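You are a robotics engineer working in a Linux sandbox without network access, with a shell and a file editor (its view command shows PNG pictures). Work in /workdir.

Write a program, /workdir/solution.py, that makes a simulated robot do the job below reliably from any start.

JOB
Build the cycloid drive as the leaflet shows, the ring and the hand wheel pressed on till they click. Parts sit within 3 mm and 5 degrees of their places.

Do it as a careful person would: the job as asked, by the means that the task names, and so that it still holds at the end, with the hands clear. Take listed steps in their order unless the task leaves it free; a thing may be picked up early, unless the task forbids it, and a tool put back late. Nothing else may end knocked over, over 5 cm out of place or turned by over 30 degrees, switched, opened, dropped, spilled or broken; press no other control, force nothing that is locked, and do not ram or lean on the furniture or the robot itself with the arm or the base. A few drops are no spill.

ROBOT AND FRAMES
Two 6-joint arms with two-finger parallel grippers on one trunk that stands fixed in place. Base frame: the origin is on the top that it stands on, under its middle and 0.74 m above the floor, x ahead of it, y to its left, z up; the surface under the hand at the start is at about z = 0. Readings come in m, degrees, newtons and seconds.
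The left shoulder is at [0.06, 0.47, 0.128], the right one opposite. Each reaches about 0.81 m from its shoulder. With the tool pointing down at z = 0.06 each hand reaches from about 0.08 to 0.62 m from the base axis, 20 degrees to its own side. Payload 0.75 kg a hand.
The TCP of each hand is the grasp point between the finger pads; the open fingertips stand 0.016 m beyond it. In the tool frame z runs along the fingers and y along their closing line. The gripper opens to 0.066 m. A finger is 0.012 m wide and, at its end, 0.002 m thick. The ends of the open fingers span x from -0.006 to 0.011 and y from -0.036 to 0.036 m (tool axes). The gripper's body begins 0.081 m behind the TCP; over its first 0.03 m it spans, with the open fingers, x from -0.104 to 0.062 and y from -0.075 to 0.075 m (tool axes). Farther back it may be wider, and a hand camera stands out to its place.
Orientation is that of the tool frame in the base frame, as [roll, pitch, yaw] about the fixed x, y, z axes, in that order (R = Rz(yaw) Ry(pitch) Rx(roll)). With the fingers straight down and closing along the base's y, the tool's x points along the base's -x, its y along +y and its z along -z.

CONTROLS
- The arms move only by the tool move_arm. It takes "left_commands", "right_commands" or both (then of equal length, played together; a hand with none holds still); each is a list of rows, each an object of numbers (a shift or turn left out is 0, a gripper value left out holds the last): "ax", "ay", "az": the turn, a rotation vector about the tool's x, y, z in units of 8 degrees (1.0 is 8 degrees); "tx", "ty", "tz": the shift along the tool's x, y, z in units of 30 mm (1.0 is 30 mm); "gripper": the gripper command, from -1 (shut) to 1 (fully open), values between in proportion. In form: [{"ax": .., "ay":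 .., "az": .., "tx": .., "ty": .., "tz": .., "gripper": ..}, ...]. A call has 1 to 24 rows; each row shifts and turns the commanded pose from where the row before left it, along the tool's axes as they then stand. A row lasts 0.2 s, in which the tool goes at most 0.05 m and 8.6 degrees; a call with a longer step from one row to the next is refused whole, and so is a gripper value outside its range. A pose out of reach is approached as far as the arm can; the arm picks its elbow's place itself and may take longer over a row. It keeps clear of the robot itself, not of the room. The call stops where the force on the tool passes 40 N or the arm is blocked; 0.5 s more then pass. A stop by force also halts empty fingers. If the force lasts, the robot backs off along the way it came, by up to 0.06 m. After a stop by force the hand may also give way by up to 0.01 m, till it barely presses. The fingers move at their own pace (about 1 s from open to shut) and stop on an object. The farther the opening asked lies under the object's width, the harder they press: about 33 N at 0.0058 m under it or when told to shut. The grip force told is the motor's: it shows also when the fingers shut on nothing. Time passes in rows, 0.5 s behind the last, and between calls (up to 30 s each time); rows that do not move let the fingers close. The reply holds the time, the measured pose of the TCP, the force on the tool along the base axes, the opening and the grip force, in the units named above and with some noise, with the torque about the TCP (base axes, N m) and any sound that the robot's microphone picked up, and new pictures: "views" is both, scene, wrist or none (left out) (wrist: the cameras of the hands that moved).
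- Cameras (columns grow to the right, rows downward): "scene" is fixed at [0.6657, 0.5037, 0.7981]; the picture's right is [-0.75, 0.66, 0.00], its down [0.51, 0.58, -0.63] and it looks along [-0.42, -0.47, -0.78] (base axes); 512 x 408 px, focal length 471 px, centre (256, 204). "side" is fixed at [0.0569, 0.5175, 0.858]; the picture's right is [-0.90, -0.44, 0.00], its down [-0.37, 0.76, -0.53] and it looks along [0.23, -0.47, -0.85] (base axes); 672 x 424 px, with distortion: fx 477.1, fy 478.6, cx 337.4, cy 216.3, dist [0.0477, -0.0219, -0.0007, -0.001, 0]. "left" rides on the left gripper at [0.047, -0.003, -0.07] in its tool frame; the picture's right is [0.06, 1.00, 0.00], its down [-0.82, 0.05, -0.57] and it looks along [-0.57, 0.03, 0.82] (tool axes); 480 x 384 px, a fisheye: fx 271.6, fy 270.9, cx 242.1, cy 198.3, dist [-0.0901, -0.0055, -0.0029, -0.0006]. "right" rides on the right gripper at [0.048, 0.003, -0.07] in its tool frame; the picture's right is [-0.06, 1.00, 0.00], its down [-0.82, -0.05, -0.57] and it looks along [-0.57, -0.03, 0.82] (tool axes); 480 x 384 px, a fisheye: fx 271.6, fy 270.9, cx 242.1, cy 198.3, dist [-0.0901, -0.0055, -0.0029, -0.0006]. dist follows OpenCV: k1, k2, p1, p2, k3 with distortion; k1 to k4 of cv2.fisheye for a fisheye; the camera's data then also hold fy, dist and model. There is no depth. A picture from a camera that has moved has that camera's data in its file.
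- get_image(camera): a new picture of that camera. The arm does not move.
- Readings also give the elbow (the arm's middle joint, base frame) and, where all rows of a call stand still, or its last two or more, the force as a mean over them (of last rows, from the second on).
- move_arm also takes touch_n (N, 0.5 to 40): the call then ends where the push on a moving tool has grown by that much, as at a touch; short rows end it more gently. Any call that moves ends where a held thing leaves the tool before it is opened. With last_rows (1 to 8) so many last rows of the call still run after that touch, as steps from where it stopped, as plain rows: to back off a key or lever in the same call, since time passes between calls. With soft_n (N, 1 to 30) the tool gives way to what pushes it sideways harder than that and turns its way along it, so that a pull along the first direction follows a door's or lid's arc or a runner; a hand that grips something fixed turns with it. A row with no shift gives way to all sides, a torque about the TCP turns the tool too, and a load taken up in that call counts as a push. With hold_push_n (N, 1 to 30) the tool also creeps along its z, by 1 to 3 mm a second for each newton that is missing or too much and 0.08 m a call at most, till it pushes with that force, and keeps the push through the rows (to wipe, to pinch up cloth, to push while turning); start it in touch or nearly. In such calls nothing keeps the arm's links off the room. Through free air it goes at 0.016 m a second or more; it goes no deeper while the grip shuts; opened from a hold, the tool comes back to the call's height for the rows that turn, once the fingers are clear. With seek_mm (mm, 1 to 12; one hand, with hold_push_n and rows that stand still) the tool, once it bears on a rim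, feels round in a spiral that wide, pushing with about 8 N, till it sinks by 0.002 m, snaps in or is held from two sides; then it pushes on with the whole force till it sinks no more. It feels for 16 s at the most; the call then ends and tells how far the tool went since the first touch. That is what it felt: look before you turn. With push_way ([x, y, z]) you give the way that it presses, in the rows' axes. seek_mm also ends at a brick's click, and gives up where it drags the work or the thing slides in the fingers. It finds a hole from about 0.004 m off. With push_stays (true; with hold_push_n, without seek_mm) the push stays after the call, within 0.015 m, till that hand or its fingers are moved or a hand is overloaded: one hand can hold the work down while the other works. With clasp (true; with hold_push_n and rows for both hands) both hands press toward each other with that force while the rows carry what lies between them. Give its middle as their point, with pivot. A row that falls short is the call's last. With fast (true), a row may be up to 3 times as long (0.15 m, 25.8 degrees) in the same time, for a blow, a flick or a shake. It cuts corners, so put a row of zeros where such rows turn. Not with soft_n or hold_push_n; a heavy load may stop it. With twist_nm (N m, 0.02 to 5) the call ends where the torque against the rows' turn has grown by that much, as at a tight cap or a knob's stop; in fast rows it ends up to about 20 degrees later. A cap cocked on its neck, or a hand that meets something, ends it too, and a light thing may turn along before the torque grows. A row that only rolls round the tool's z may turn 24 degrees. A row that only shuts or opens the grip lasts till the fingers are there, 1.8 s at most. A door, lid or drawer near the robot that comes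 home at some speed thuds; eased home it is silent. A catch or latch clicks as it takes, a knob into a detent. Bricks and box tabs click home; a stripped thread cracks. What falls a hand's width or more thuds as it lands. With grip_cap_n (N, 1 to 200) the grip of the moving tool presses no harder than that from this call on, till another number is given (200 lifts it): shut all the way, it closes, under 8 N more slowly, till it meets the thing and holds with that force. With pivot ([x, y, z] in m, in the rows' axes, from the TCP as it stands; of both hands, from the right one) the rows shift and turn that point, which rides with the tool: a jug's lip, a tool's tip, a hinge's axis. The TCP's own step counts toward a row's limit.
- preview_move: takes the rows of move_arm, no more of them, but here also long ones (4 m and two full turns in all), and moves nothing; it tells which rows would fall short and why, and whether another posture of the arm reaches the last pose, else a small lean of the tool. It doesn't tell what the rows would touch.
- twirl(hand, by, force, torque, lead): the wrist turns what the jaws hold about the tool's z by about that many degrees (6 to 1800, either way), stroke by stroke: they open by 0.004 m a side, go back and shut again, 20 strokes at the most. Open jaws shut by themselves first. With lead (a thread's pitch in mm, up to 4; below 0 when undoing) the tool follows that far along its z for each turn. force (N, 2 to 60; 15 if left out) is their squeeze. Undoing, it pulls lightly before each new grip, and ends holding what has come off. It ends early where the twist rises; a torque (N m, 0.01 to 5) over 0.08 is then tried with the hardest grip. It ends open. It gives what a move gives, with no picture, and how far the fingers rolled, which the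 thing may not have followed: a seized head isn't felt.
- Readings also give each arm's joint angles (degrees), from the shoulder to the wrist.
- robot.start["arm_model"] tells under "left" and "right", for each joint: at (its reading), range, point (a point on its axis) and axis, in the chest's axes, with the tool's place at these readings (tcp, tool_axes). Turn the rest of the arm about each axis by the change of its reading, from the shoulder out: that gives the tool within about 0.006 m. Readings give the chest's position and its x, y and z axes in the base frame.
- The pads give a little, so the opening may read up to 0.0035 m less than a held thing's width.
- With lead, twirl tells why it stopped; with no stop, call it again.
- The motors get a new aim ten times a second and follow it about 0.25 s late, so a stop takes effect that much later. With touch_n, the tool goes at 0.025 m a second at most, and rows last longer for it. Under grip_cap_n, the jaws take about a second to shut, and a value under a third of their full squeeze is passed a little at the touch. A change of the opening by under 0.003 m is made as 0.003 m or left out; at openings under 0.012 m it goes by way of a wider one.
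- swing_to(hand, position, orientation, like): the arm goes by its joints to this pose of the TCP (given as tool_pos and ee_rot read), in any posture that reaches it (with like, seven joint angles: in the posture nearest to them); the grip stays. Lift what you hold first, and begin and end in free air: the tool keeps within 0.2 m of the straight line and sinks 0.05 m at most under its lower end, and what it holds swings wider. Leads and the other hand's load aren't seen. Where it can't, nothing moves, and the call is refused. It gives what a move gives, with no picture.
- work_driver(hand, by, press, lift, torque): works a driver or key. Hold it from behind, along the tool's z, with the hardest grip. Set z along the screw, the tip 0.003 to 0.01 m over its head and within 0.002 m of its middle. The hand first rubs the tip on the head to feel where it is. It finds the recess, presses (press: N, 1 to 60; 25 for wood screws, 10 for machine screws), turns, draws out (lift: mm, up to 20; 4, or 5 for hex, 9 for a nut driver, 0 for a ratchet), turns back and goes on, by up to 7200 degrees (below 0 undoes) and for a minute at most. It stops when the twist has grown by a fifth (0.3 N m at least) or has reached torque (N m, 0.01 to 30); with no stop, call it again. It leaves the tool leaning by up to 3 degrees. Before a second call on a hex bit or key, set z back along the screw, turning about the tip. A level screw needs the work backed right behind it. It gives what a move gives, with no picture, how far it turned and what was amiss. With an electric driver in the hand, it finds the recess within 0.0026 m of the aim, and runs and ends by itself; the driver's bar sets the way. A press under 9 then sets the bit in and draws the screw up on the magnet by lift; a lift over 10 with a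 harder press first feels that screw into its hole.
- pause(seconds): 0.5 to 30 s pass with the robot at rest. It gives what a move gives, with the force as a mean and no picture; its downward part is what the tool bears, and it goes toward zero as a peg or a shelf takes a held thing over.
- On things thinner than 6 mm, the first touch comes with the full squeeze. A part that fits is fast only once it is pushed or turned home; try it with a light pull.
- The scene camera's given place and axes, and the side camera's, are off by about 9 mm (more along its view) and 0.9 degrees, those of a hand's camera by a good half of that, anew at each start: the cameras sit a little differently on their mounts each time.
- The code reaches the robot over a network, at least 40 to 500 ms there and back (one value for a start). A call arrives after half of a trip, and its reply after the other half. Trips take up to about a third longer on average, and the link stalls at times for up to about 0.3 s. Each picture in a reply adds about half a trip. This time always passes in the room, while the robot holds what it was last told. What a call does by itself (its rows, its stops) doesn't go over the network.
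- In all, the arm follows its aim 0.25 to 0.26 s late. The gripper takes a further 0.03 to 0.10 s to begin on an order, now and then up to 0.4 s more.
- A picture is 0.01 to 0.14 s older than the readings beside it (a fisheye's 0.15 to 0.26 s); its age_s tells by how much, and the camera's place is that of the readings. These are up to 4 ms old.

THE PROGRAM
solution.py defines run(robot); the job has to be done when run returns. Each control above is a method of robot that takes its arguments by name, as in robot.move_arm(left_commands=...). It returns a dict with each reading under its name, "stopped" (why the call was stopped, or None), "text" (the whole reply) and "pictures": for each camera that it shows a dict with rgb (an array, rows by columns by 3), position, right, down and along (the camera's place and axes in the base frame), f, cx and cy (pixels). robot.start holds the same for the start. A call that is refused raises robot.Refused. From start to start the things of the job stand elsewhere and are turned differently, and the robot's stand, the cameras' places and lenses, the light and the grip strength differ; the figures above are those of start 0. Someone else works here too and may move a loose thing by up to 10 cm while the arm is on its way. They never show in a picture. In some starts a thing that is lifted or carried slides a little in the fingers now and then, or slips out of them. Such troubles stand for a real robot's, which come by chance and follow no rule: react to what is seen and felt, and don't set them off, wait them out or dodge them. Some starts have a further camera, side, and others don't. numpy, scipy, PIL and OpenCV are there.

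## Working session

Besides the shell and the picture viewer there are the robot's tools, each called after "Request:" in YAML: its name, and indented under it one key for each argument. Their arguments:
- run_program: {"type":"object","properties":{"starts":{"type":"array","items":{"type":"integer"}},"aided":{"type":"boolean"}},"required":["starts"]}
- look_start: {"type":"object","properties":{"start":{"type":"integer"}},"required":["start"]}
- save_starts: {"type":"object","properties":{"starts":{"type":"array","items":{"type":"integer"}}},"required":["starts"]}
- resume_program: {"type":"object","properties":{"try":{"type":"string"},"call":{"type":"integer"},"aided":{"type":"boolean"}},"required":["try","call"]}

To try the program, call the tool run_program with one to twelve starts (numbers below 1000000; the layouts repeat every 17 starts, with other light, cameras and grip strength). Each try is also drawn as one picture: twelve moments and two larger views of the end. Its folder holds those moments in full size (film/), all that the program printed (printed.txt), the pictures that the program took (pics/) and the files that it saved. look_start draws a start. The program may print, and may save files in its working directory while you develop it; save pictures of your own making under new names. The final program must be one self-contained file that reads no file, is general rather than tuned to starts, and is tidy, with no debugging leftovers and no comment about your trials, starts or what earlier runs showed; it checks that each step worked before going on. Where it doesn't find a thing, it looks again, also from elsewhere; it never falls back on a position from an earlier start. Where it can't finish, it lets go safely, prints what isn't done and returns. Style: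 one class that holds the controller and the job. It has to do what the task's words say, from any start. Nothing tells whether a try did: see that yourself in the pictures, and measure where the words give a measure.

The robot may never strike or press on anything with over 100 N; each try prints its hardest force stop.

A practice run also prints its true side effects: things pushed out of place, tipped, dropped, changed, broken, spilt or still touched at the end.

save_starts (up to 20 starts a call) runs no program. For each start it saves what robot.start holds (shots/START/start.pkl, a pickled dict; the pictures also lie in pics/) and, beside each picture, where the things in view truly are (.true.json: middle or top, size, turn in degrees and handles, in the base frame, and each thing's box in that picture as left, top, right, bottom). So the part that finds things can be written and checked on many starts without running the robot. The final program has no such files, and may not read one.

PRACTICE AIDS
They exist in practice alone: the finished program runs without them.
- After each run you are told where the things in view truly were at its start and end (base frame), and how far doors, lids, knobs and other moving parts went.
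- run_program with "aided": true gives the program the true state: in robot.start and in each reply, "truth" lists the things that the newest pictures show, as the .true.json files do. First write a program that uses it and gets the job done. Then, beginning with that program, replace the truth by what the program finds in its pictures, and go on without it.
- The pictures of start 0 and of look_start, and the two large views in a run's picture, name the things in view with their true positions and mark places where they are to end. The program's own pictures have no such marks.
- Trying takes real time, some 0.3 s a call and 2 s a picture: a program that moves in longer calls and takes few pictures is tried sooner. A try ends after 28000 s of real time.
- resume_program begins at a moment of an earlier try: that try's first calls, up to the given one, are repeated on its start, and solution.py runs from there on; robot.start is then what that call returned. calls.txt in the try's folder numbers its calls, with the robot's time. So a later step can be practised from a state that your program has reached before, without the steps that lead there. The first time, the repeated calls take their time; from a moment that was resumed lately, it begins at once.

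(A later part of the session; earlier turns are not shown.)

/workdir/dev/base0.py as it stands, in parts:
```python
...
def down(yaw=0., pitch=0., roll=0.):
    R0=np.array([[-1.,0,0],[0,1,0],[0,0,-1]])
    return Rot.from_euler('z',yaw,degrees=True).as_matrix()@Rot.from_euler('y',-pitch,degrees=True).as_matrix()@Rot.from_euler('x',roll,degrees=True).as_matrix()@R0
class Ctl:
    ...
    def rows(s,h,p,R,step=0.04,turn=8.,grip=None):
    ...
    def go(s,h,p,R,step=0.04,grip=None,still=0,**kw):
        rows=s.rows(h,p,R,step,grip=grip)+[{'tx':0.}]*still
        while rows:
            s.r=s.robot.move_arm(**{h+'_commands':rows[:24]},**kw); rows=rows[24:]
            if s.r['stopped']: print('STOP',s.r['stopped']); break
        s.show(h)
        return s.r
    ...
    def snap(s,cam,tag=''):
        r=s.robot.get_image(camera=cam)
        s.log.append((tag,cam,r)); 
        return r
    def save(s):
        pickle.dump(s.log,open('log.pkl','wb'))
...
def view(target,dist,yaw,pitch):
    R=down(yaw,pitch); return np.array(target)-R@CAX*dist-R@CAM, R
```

Request:
run_program:
  starts: [1]
  aided: true

```text
start 1: the program ran to its end; ended at 129 s after 100 calls; force stops 0; side effects: none; picture: runs/005_start1/film.png
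truly, at the start (base frame, m): drive base middle [0.278, -0.018, 0.018], turned 51.0 degrees; roller middle [0.109, -0.188, 0.009], turned 3.0 degrees; roller middle [0.347, 0.108, 0.009], turned -60.0 degrees; roller middle [0.081, -0.118, 0.009], turned -47.0 degrees; roller middle [0.257, 0.309, 0.009], turned -53.0 degrees; roller middle [0.122, 0.142, 0.009], turned -126.0 degrees; roller middle [0.04, 0.304, 0.009], turned 176.0 degrees; roller middle [-0.025, 0.327, 0.009], turned -63.0 degrees; eccentric cam middle [0.355, -0.241, 0.021], turned 163.0 degrees; cam bearing middle [0.115, 0.064, 0.005], turned -158.0 degrees; lobed disc middle [0.224, -0.196, 0.014], turned -108.0 degrees; output flange middle [-0.051, -0.3, 0.014], turned 45.0 degrees; pin ring middle [0.233, 0.194, 0.012], turned -86.0 degrees; hand wheel middle [0.147, -0.014, 0.009], turned 117.0 degrees; leaflet middle [0.488, -0.081, 0.133], turned -90.0 degrees; disc rest middle [0.224, -0.196, 0.005], turned -108.0 degrees
truly, at the end (base frame, m): drive base middle [0.278, -0.018, 0.018], turned 51.0 degrees; roller middle [0.109, -0.188, 0.009], turned 3.0 degrees; roller middle [0.347, 0.108, 0.009], turned -60.0 degrees; roller middle [0.081, -0.118, 0.009], turned -47.0 degrees; roller middle [0.257, 0.309, 0.009], turned -53.0 degrees; roller middle [0.122, 0.142, 0.009], turned -126.0 degrees; roller middle [0.04, 0.304, 0.009], turned 176.0 degrees; roller middle [-0.025, 0.327, 0.009], turned -63.0 degrees; eccentric cam middle [0.355, -0.241, 0.021], turned 163.0 degrees; cam bearing middle [0.115, 0.064, 0.005], turned -158.0 degrees; lobed disc middle [0.224, -0.196, 0.014], turned -108.0 degrees; output flange middle [-0.051, -0.3, 0.014], turned 45.0 degrees; pin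 ring middle [0.233, 0.194, 0.012], turned -86.0 degrees; hand wheel middle [0.091, 0.003, 0.009], turned 111.0 degrees; ring rest middle [0.233, 0.194, 0.005], turned -86.0 degrees; disc rest middle [0.224, -0.196, 0.005], turned -108.0 degrees
 [1.4692 0.53   3.0758] rot err [-0.5  -0.71  0.19] F [-0.1, -0.9, 1.2] gap 0.066 0.1
left t 90.9 cmd [0.221  0.2131 0.0729] err mm [ 0.6524 -0.2685 -5.6998] rot err [1.2  0.53 0.07] F [0.9, -2.7, -0.1] gap 0.066 0.1
left t 92.9 cmd [0.2085 0.2331 0.058 ] err mm [ 0.6017 -1.4894 -2.8   ] rot err [1.   0.28 0.07] F [0.9, -2.5, 0.4] gap 0.066 0.0
left t 95.5 cmd [0.2445 0.2297 0.065 ] err mm [-0.7384 -0.3808  1.3   ] rot err [-0.47 -0.16  0.02] F [-1.7, 1.6, -1.3] gap 0.066 0.0
left t 99.4 cmd [0.1959 0.1992 0.065 ] err mm [2.0423 0.8328 1.3   ] rot err [-0.04 -0.3  -0.38] F [-1.3, 1.8, 0.7] gap 0.066 0.2
left t 101.9 cmd [0.1959 0.1992 0.15  ] err mm [ 1.2423  0.6328 -8.8   ] rot err [1.14 0.25 0.52] F [1.0, -0.8, -1.2] gap 0.066 0.1
left t 103.6 cmd [0.1138 0.073  0.14  ] err mm [ 2.9131  2.2448 -0.4   ] rot err [ 0.1  -0.72  0.45] F [-0.6, 4.1, -1.4] gap 0.066 0.0
left t 105.2 cmd [0.1138 0.073  0.058 ] err mm [ 3.3131 -0.2552  3.3   ] rot err [-0.01 -0.64  0.19] F [-0.3, -0.9, 2.2] gap 0.066 0.1
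left t 106.8 cmd [0.1127 0.0813 0.058 ] err mm [  2.8398   1.4281 -12.5   ] rot err [ 2.07 -0.39 -0.01] F [1.0, -3.6, -1.8] gap 0.066 0.0
left t 108.8 cmd [0.1102 0.0993 0.058 ] err mm [ 0.976   1.2444 -8.5   ] rot err [ 1.74 -0.16  0.05] F [0.2, -3.2, -0.1] gap 0.066 0.1
left t 110.7 cmd [0.1212 0.0923 0.058 ] err mm [0.2401 1.7129 0.5   ] rot err [-0.2  -0.47  0.19] F [-0.7, 1.9, -0.1] gap 0.066 0.1
left t 112.4 cmd [0.1212 0.0923 0.15  ] err mm [  1.1401  -0.0871 -15.    ] rot err [ 1.85 -0.27 -0.72] F [-0.4, -0.6, -1.8] gap 0.066 0.0
left t 114.1 cmd [0.1219 0.1424 0.14  ] err mm [-0.2313 -0.6635 -0.1   ] rot err [-0.33 -0.4  -0.33] F [-0.2, 2.9, -1.1] gap 0.066 0.1
left t 115.7 cmd [0.1219 0.1424 0.0589] err mm [ 0.7687 -3.4635  3.6555] rot err [-0.43 -0.42 -0.33] F [0.1, -1.0, 1.0] gap 0.066 0.0
left t 117.6 cmd [0.1188 0.1591 0.058 ] err mm [ 0.8373  0.6737 -7.2   ] rot err [ 1.48 -0.31 -0.27] F [0.8, -2.4, -0.6] gap 0.066 0.2
left t 119.6 cmd [0.1154 0.177  0.058 ] err mm [ 1.008   0.8414 -4.7   ] rot err [ 1.45 -0.13 -0.24] F [0.1, -3.1, -0.2] gap 0.066 0.1
left t 122.3 cmd [0.1403 0.1644 0.058 ] err mm [-0.2348  0.496   1.2   ] rot err [-0.18 -0.37 -0.1 ] F [-0.7, 2.0, -0.1] gap 0.066 0.0
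left t 126.2 cmd [0.0968 0.1562 0.058 ] err mm [3.9474 0.1341 0.4   ] rot err [-0.02 -0.45 -0.  ] F [-0.4, 1.7, 0.6] gap 0.066 0.0
left t 128.8 cmd [0.0968 0.1562 0.15  ] err mm [  1.4474   1.7341 -10.9   ] rot err [ 1.7  -0.38  0.39] F [-0.3, 0.4, -2.1] gap 0.066 0.1
```

```bash
cd /workdir; cat > dev/showlog.py <<'E'
import pickle,cv2,numpy as np,sys
L=pickle.load(open(sys.argv[1],'rb'))
idx=eval(sys.argv[2]); crop=eval(sys.argv[3]); sc=float(sys.argv[4]); cols=int(sys.argv[5])
ims=[]
for i in idx:
    t,c,r=L[i][:3]
    im=r['pictures'][c]['rgb'][crop[1]:crop[3],crop[0]:crop[2],::-1]
    im=cv2.rotate(cv2.resize(im,None,fx=sc,fy=sc,interpolation=cv2.INTER_CUBIC),cv2.ROTATE_180)
    im=(255*(im/255.)**0.75).astype(np.uint8)
    cv2.putText(im,f'{i} {t}',(3,14),0,0.45,(0,255,255),1); ims.append(im)
while len(ims)%cols: ims.append(np.zeros_like(ims[0]))
cv2.imwrite('dev/g.png',np.vstack([np.hstack(ims[i:i+cols]) for i in range(0,len(ims),cols)]))
print([(i,l[0]) for i,l in enumerate(L)])
E
python3 dev/showlog.py runs/005_start1/log.pkl "[0,1,2]+list(range(3,20))" "(130,70,360,290)" 1.6 5
```

```text
[(0, 'leaf'), (1, 'leaf'), (2, 'leaf'), (3, 'eccentric cam'), (4, 'eccentric cam'), (5, 'eccentric cam'), (6, 'eccentric cam'), (7, 'eccentric cam'), (8, 'lobed disc'), (9, 'lobed disc'), (10, 'lobed disc'), (11, 'lobed disc'), (12, 'lobed disc'), (13, 'hand wheel'), (14, 'hand wheel'), (15, 'hand wheel'), (16, 'hand wheel'), (17, 'drive base'), (18, 'drive base'), (19, 'drive base'), (20, 'drive base'), (21, 'output flange'), (22, 'output flange'), (23, 'output flange'), (24, 'output flange'), (25, 'output flange'), (26, 'pin ring'), (27, 'pin ring'), (28, 'pin ring'), (29, 'pin ring'), (30, 'pin ring'), (31, 'cam bearing'), (32, 'cam bearing'), (33, 'cam bearing'), (34, 'cam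 bearing'), (35, 'roller'), (36, 'roller'), (37, 'roller'), (38, 'roller'), (39, 'roller')]
```

View /workdir/dev/g.png

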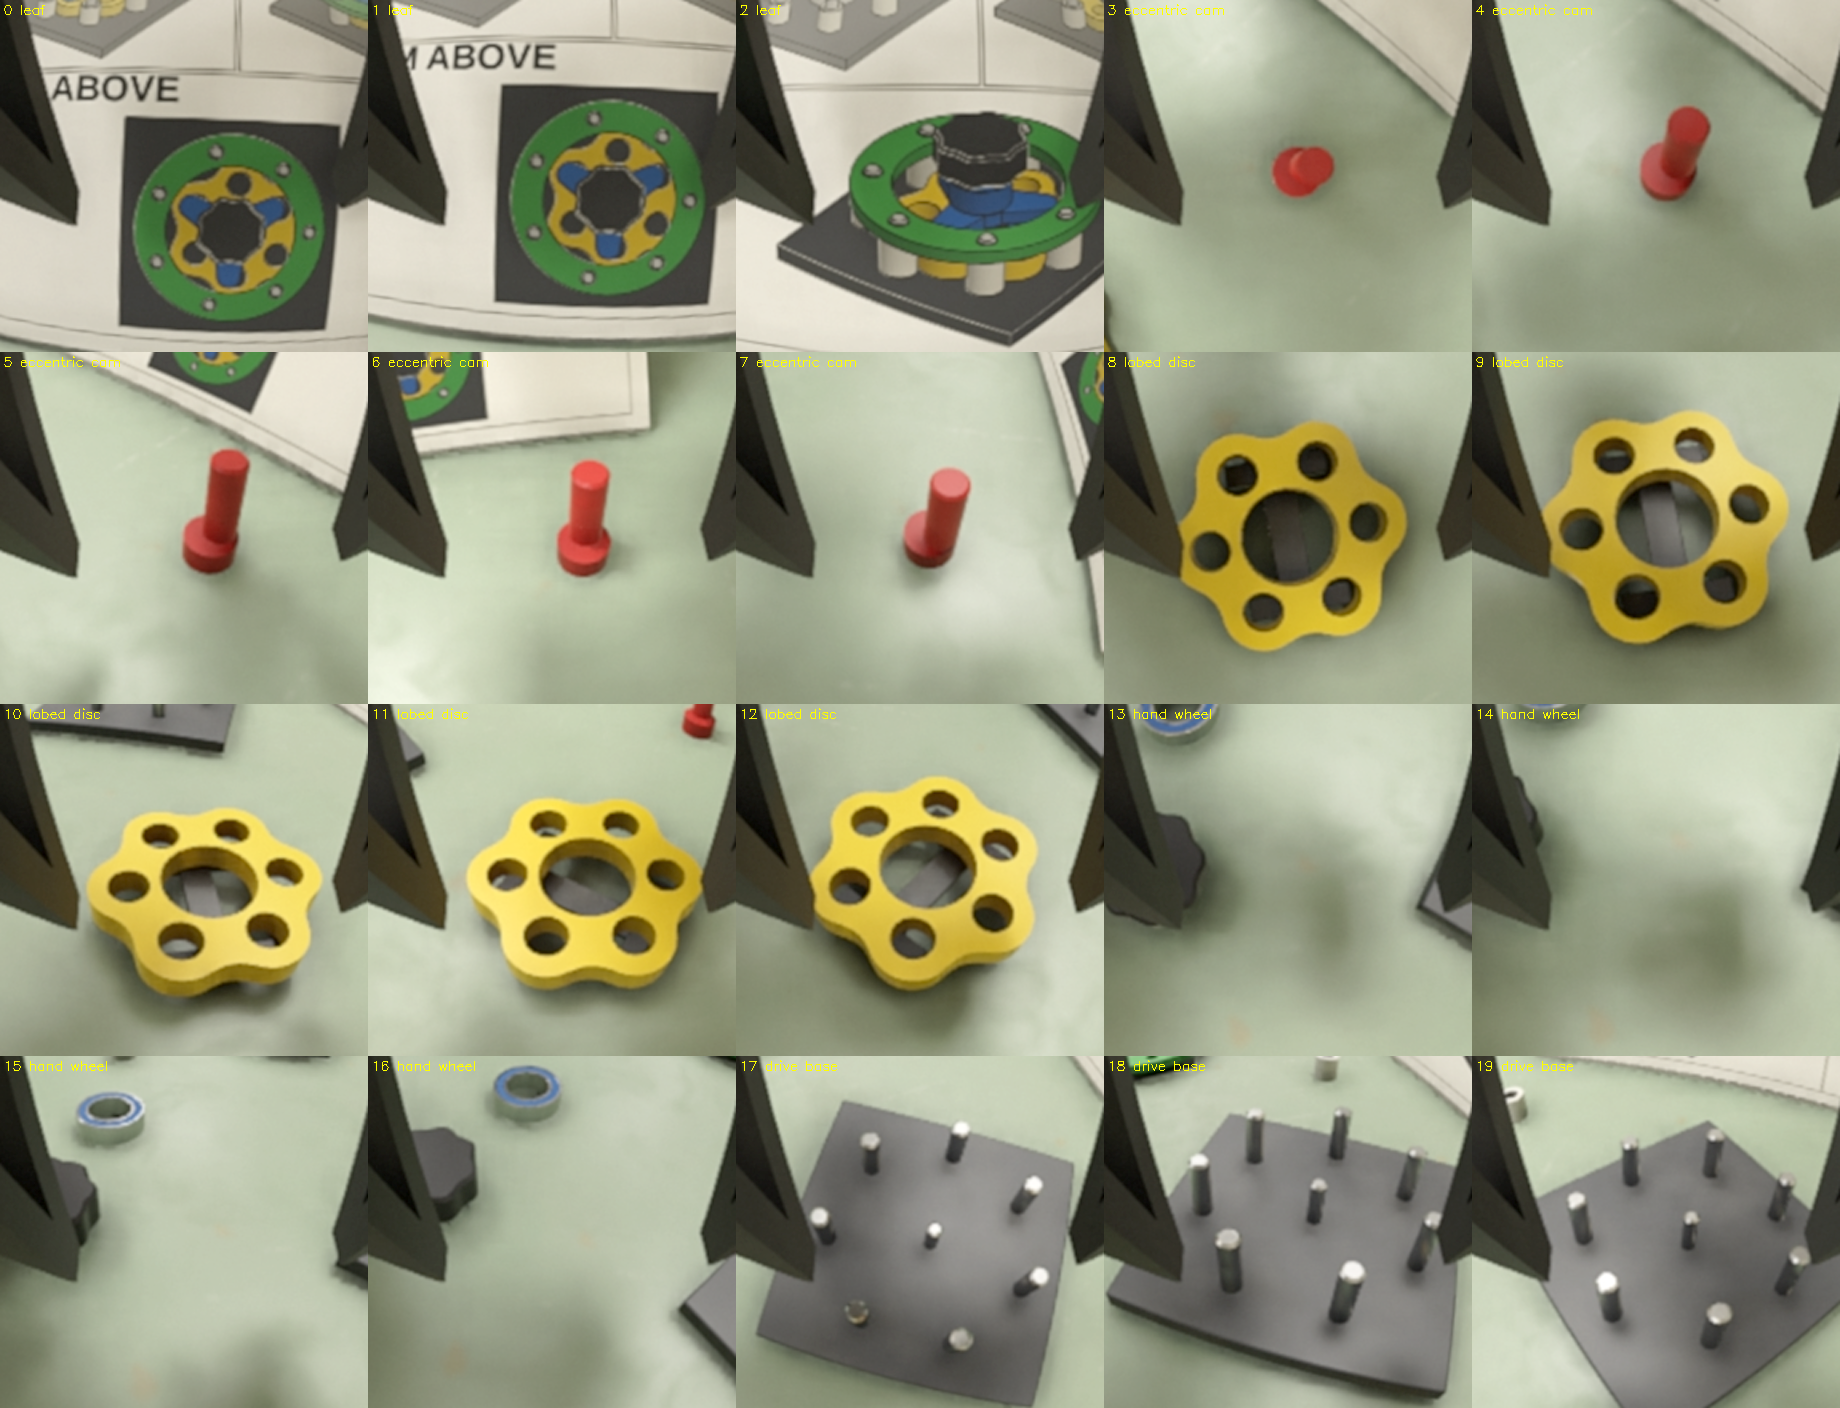

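```bash
cd /workdir; python3 dev/showlog.py runs/005_start1/log.pkl "list(range(20,40))" "(110,60,380,300)" 1.4 5 >/dev/null
```

```text
(no output)
```

View /workdir/dev/g.png

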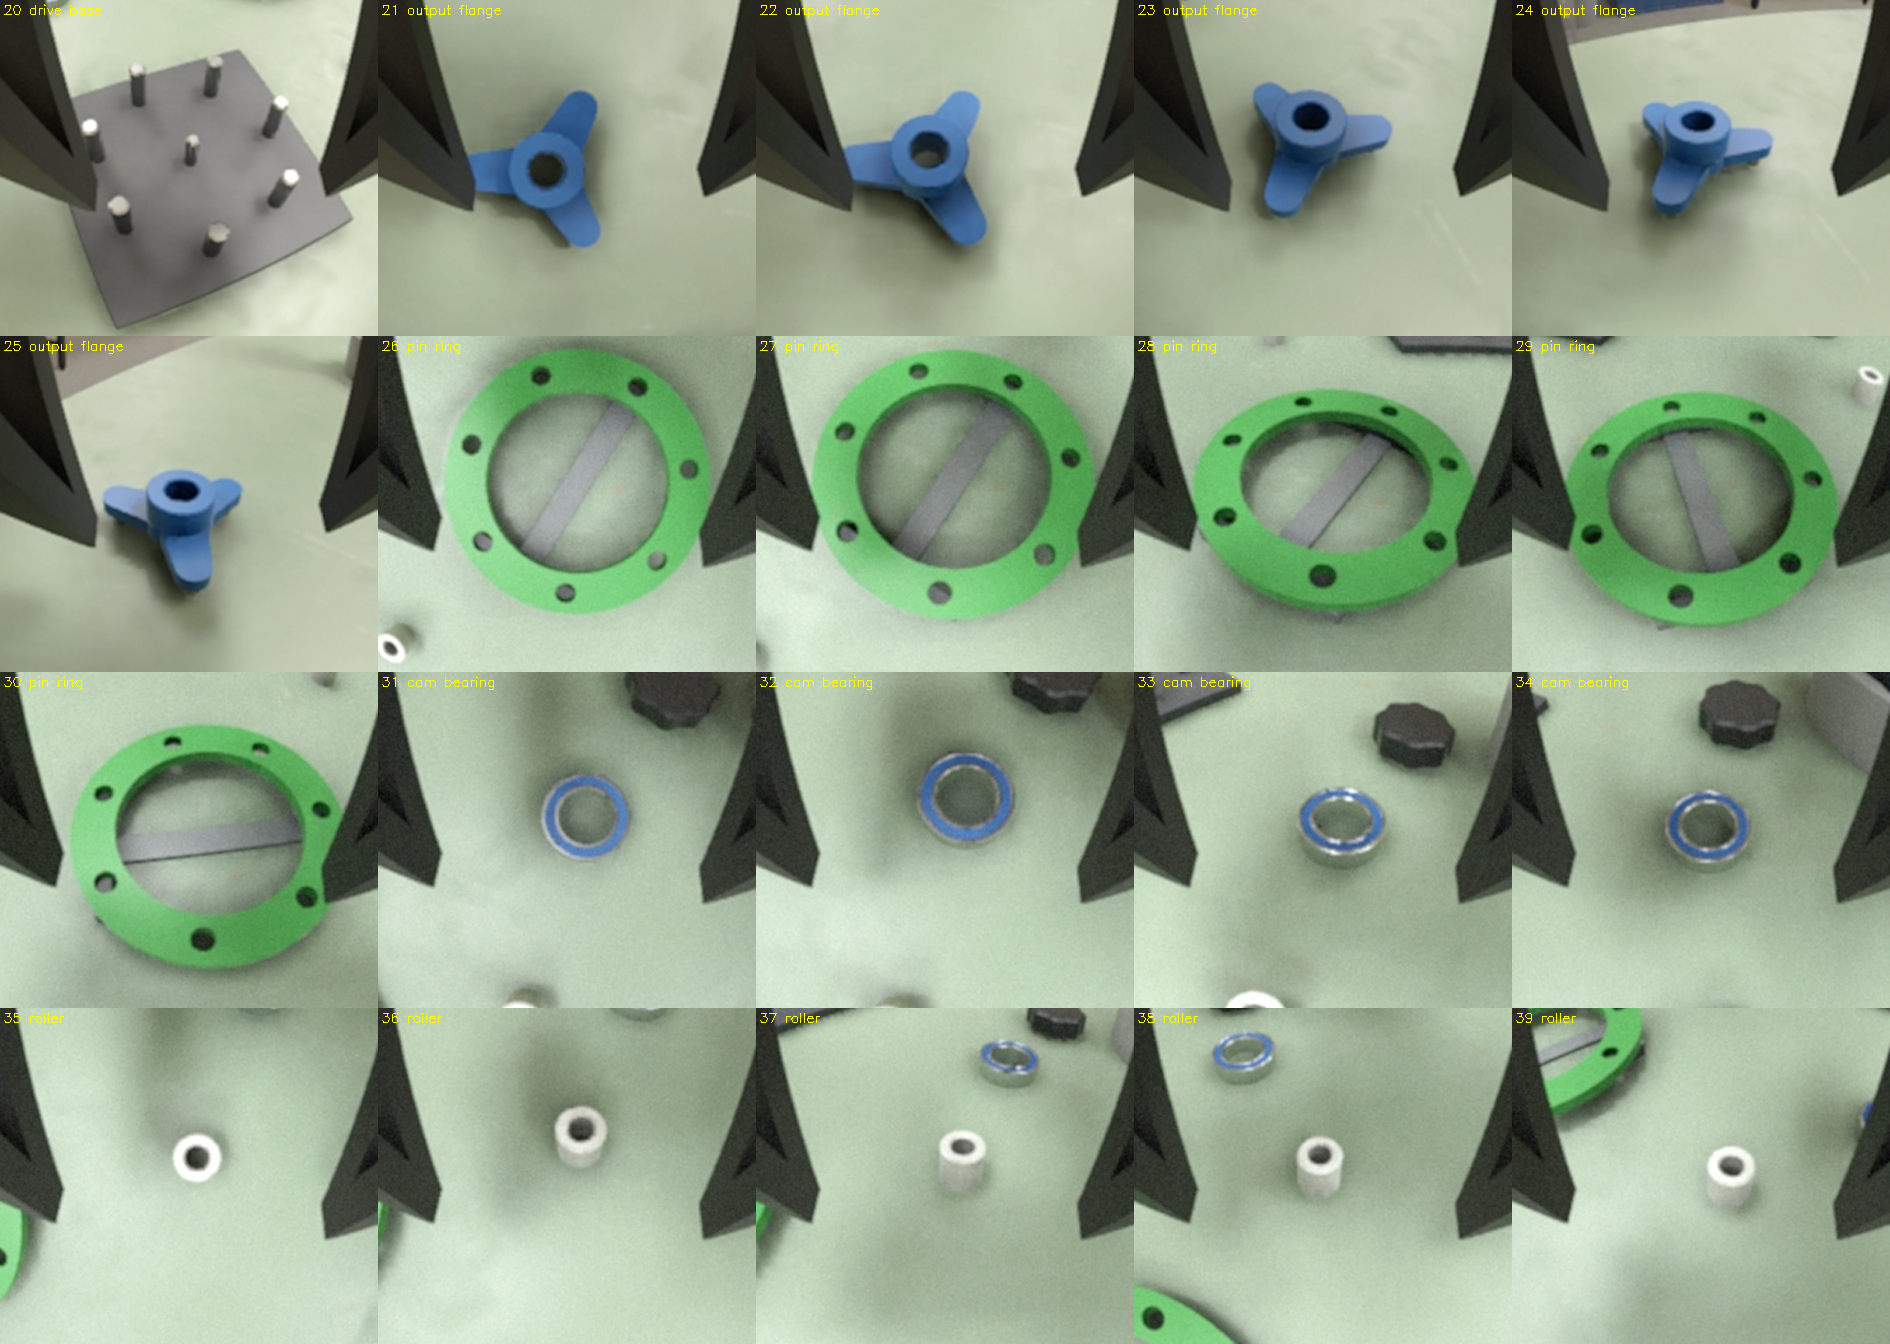

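```bash
cd /workdir; cat dev/base0.py > solution.py; cat >> solution.py <<'E'
def run(robot):
    c=Ctl(robot)
    t0=time.time()
    c.go('left',[0.25,0.3,0.25],down(-90,0))
    P=np.array([0.22,-0.05,0.15])
    c.go('right',P,down(90))
    for d,yaws in((0.3,(90,0,-60)),(0.16,(0,45,-45,-70))):
        for yaw in yaws:
            c.go('right',P,down(yaw))
            p,R=view(P+[0,0,0.06 if d>0.2 else 0.0],d,-90,55)
            c.go('left',p,R,still=1)
            c.snap('left',f'g{yaw}'); c.log[-1]+=(c.r,)
    c.go('right',P,down(0))
    for g in (1,0.5,0,-0.5,-0.8,-1):
        c.go('right',P,down(0),grip=g,still=5)
        c.snap('right',f'grip{g}'); c.log[-1]+=(c.r,)
    c.snap('left',f'closed'); c.log[-1]+=(c.r,)
    c.go('right',P,down(-70)); c.snap('left',f'closed'); c.log[-1]+=(c.r,)
    c.go('left',[0.25,0.3,0.25],down(-90,0))
    print('real',time.time()-t0)
    h='right'
    P=np.array([0.25,-0.1,0.1]); R=down(60)
    c.go(h,P,R)
    data=[]
    for ax in (2,0,1):
        for s in [1]*8+[-1]*16+[1]*8:
            P=P.copy(); P[ax]+=s*0.002
            c.r=robot.move_arm(right_commands=c.rows(h,P,R)); data.append((P,R,c.r))
    for i in range(3):
        c.r=robot.pause(seconds=2); data.append((P,R,c.r))
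    print('real',time.time()-t0)
    pickle.dump(data,open('data.pkl','wb'))
    print(robot.preview_move(right_commands=[dict(tx=-10)])['text'])
    print(robot.preview_move(right_commands=[dict(tx=1)]))
    print(c.r['text'])
    c.save()
E
```

```text
(no output)
```

Request:
run_program:
  starts: [3]

```text
start 3: the program ran to its end; ended at 142 s after 142 calls; force stops 0; side effects: none; picture: runs/006_start3/film.png
truly, at the start (base frame, m): drive base middle [0.362, 0.028, 0.018], turned 151.0 degrees; roller middle [0.274, 0.213, 0.009], turned 157.0 degrees; roller middle [0.26, 0.274, 0.009], turned 173.0 degrees; roller middle [0.252, -0.025, 0.009], turned -173.0 degrees; roller middle [0.0, 0.077, 0.009], turned -74.0 degrees; roller middle [0.315, -0.087, 0.009], turned -9.0 degrees; roller middle [0.219, -0.114, 0.009], turned 52.0 degrees; roller middle [0.255, 0.363, 0.009], turned 121.0 degrees; eccentric cam middle [0.166, -0.315, 0.021], turned 84.0 degrees; cam bearing middle [0.155, 0.089, 0.005], turned -89.0 degrees; lobed disc middle [0.325, -0.174, 0.014], turned -93.0 degrees; output flange middle [0.345, -0.28, 0.014], turned 76.0 degrees; pin ring middle [0.399, 0.242, 0.012], turned -95.0 degrees; hand wheel middle [0.13, -0.084, 0.009], turned -48.0 degrees; ring rest middle [0.399, 0.242, 0.005], turned -95.0 degrees; disc rest middle [0.325, -0.174, 0.005], turned -93.0 degrees
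truly, at the end (base frame, m): drive base middle [0.362, 0.028, 0.018], turned 151.0 degrees; roller middle [0.274, 0.213, 0.009], turned 157.0 degrees; roller middle [0.26, 0.274, 0.009], turned 173.0 degrees; roller middle [0.252, -0.025, 0.009], turned -173.0 degrees; roller middle [0.0, 0.077, 0.009], turned -74.0 degrees; roller middle [0.315, -0.087, 0.009], turned -9.0 degrees; roller middle [0.219, -0.114, 0.009], turned 52.0 degrees; roller middle [0.255, 0.363, 0.009], turned 121.0 degrees; eccentric cam middle [0.166, -0.315, 0.021], turned 84.0 degrees; cam bearing middle [0.155, 0.089, 0.005], turned -89.0 degrees; lobed disc middle [0.325, -0.174, 0.014], turned -93.0 degrees; output flange middle [0.345, -0.28, 0.014], turned 76.0 degrees; pin ring middle [0.399, 0.242, 0.012], turned -95.0 degrees; hand wheel middle [0.13, -0.084, 0.009], turned -48.0 degrees; disc rest middle [0.325, -0.174, 0.005], turned -93.0 degrees; ring rest middle [0.399, 0.242, 0.005], turned -95.0 degrees
9.7 cmd [ 0.22 -0.05  0.15] err mm [ 0.2 -0.3 -6.3] rot err [-0.63 -0.02  0.5 ] F [1.1, 3.3, 0.3] gap 0.066 0.1
left t 30.8 cmd [0.22   0.0249 0.1497] err mm [-0.7     2.3894  2.6845] rot err [ 0.09 -0.75 -0.14] F [-0.7, 1.1, 0.3] gap 0.066 0.2
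right t 33.4 cmd [ 0.22 -0.05  0.15] err mm [ 0.  -0.6 -5.9] rot err [-0.6 -0.1 -0.1] F [1.5, 2.7, 0.2] gap 0.066 0.1
right t 35.2 cmd [ 0.22 -0.05  0.15] err mm [ 0.1 -0.4 -5.7] rot err [-0.6  0.  -0. ] F [0.6, 0.2, -1.1] gap 0.066 0.0
right t 37.4 cmd [ 0.22 -0.05  0.15] err mm [-0.1 -1.6 -5.5] rot err [-0.9 -0.   0.1] F [0.9, 0.0, 0.1] gap 0.05 0.0
right t 39.6 cmd [ 0.22 -0.05  0.15] err mm [ 0.1 -0.9 -5.3] rot err [-0.7 -0.1  0.1] F [0.3, 3.3, 1.1] gap 0.033 0.0
right t 41.8 cmd [ 0.22 -0.05  0.15] err mm [-0.2 -0.9 -5.1] rot err [-0.6  0.  -0. ] F [0.2, 0.9, -0.4] gap 0.017 0.1
right t 43.9 cmd [ 0.22 -0.05  0.15] err mm [ 0.3 -1.1 -4.8] rot err [-0.6 -0.2 -0. ] F [-0.3, -0.3, -0.5] gap 0.006 0.0
right t 46.1 cmd [ 0.22 -0.05  0.15] err mm [ 0.1 -1.  -4.5] rot err [-0.5 -0.1 -0. ] F [0.8, -0.8, -0.6] gap 0.0 26.3
right t 48.9 cmd [ 0.22 -0.05  0.15] err mm [ 0.4 -1.3 -4.1] rot err [-0.69 -0.15  0.5 ] F [1.4, 1.7, 0.0] gap 0.0 25.7
left t 51.3 cmd [0.25 0.3  0.25] err mm [-0.5 -2.1 -5.9] rot err [-0.   0.4  0.2] F [1.0, -0.7, -0.6] gap 0.066 0.1
real 46.874828815460205
right t 55.3 cmd [ 0.25 -0.1   0.1 ] err mm [ 0.   0.6 -5.1] rot err [-0.84  0.14  0.  ] F [2.1, 4.5, -0.1] gap 0.0 25.2
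real 109.3431990146637
right hand would fall short: row 1 (row 1: the arm is stretched; short by 0.136 m and 0.0 degrees; no clear posture reaches the last pose from here)
{'stopped': None, 'text': 'every row is in reach', 'every row is in reach': '', 'pictures': {}}
time_s: 142.2
left_tool_pos: [0.2494, 0.3008, 0.2507]
left_ee_rot: [179.6, 0.2, 90.3]
left_force: [1.0, 0.2, 0.0]
left_mean force: [0.24, 0.07, 0.12]
left_wrist_torque: [0.0, 0.02, 0.02]
left_finger_gap: 0.066
left_finger_force: 0.1
left_joint angles: [41.8, -20.0, 0.0, 106.2, -0.1, 93.4, -48.0]
left_elbow: [0.0251, 0.5011, 0.4299]
right_tool_pos: [0.251, -0.1009, 0.1051]
right_ee_rot: [-179.9, 0.7, -119.8]
right_force: [-1.2, -2.2, -0.6]
right_mean force: [-1.02, -2.22, -0.34]
right_wrist_torque: [0.05, -0.06, 0.04]
right_finger_gap: 0.0
right_finger_force: 26.0
right_joint angles: [62.7, 14.0, 0.0, 95.5, -0.1, 69.9, 2.5]
right_elbow: [0.1202, -0.3539, 0.4048]
chest position: [0.0002, 0.0001, 0.1279]
chest axes: [[1.0, 0.0, 0.0], [0.0, 1.0, 0.0], [0.0, 0.0, 1.0]]
```

```bash
cd /workdir; python3 dev/showlog.py runs/006_start3/log.pkl "list(range(15))" "(0,0,480,384)" 0.8 5 >/dev/null
```

```text
(no output)
```

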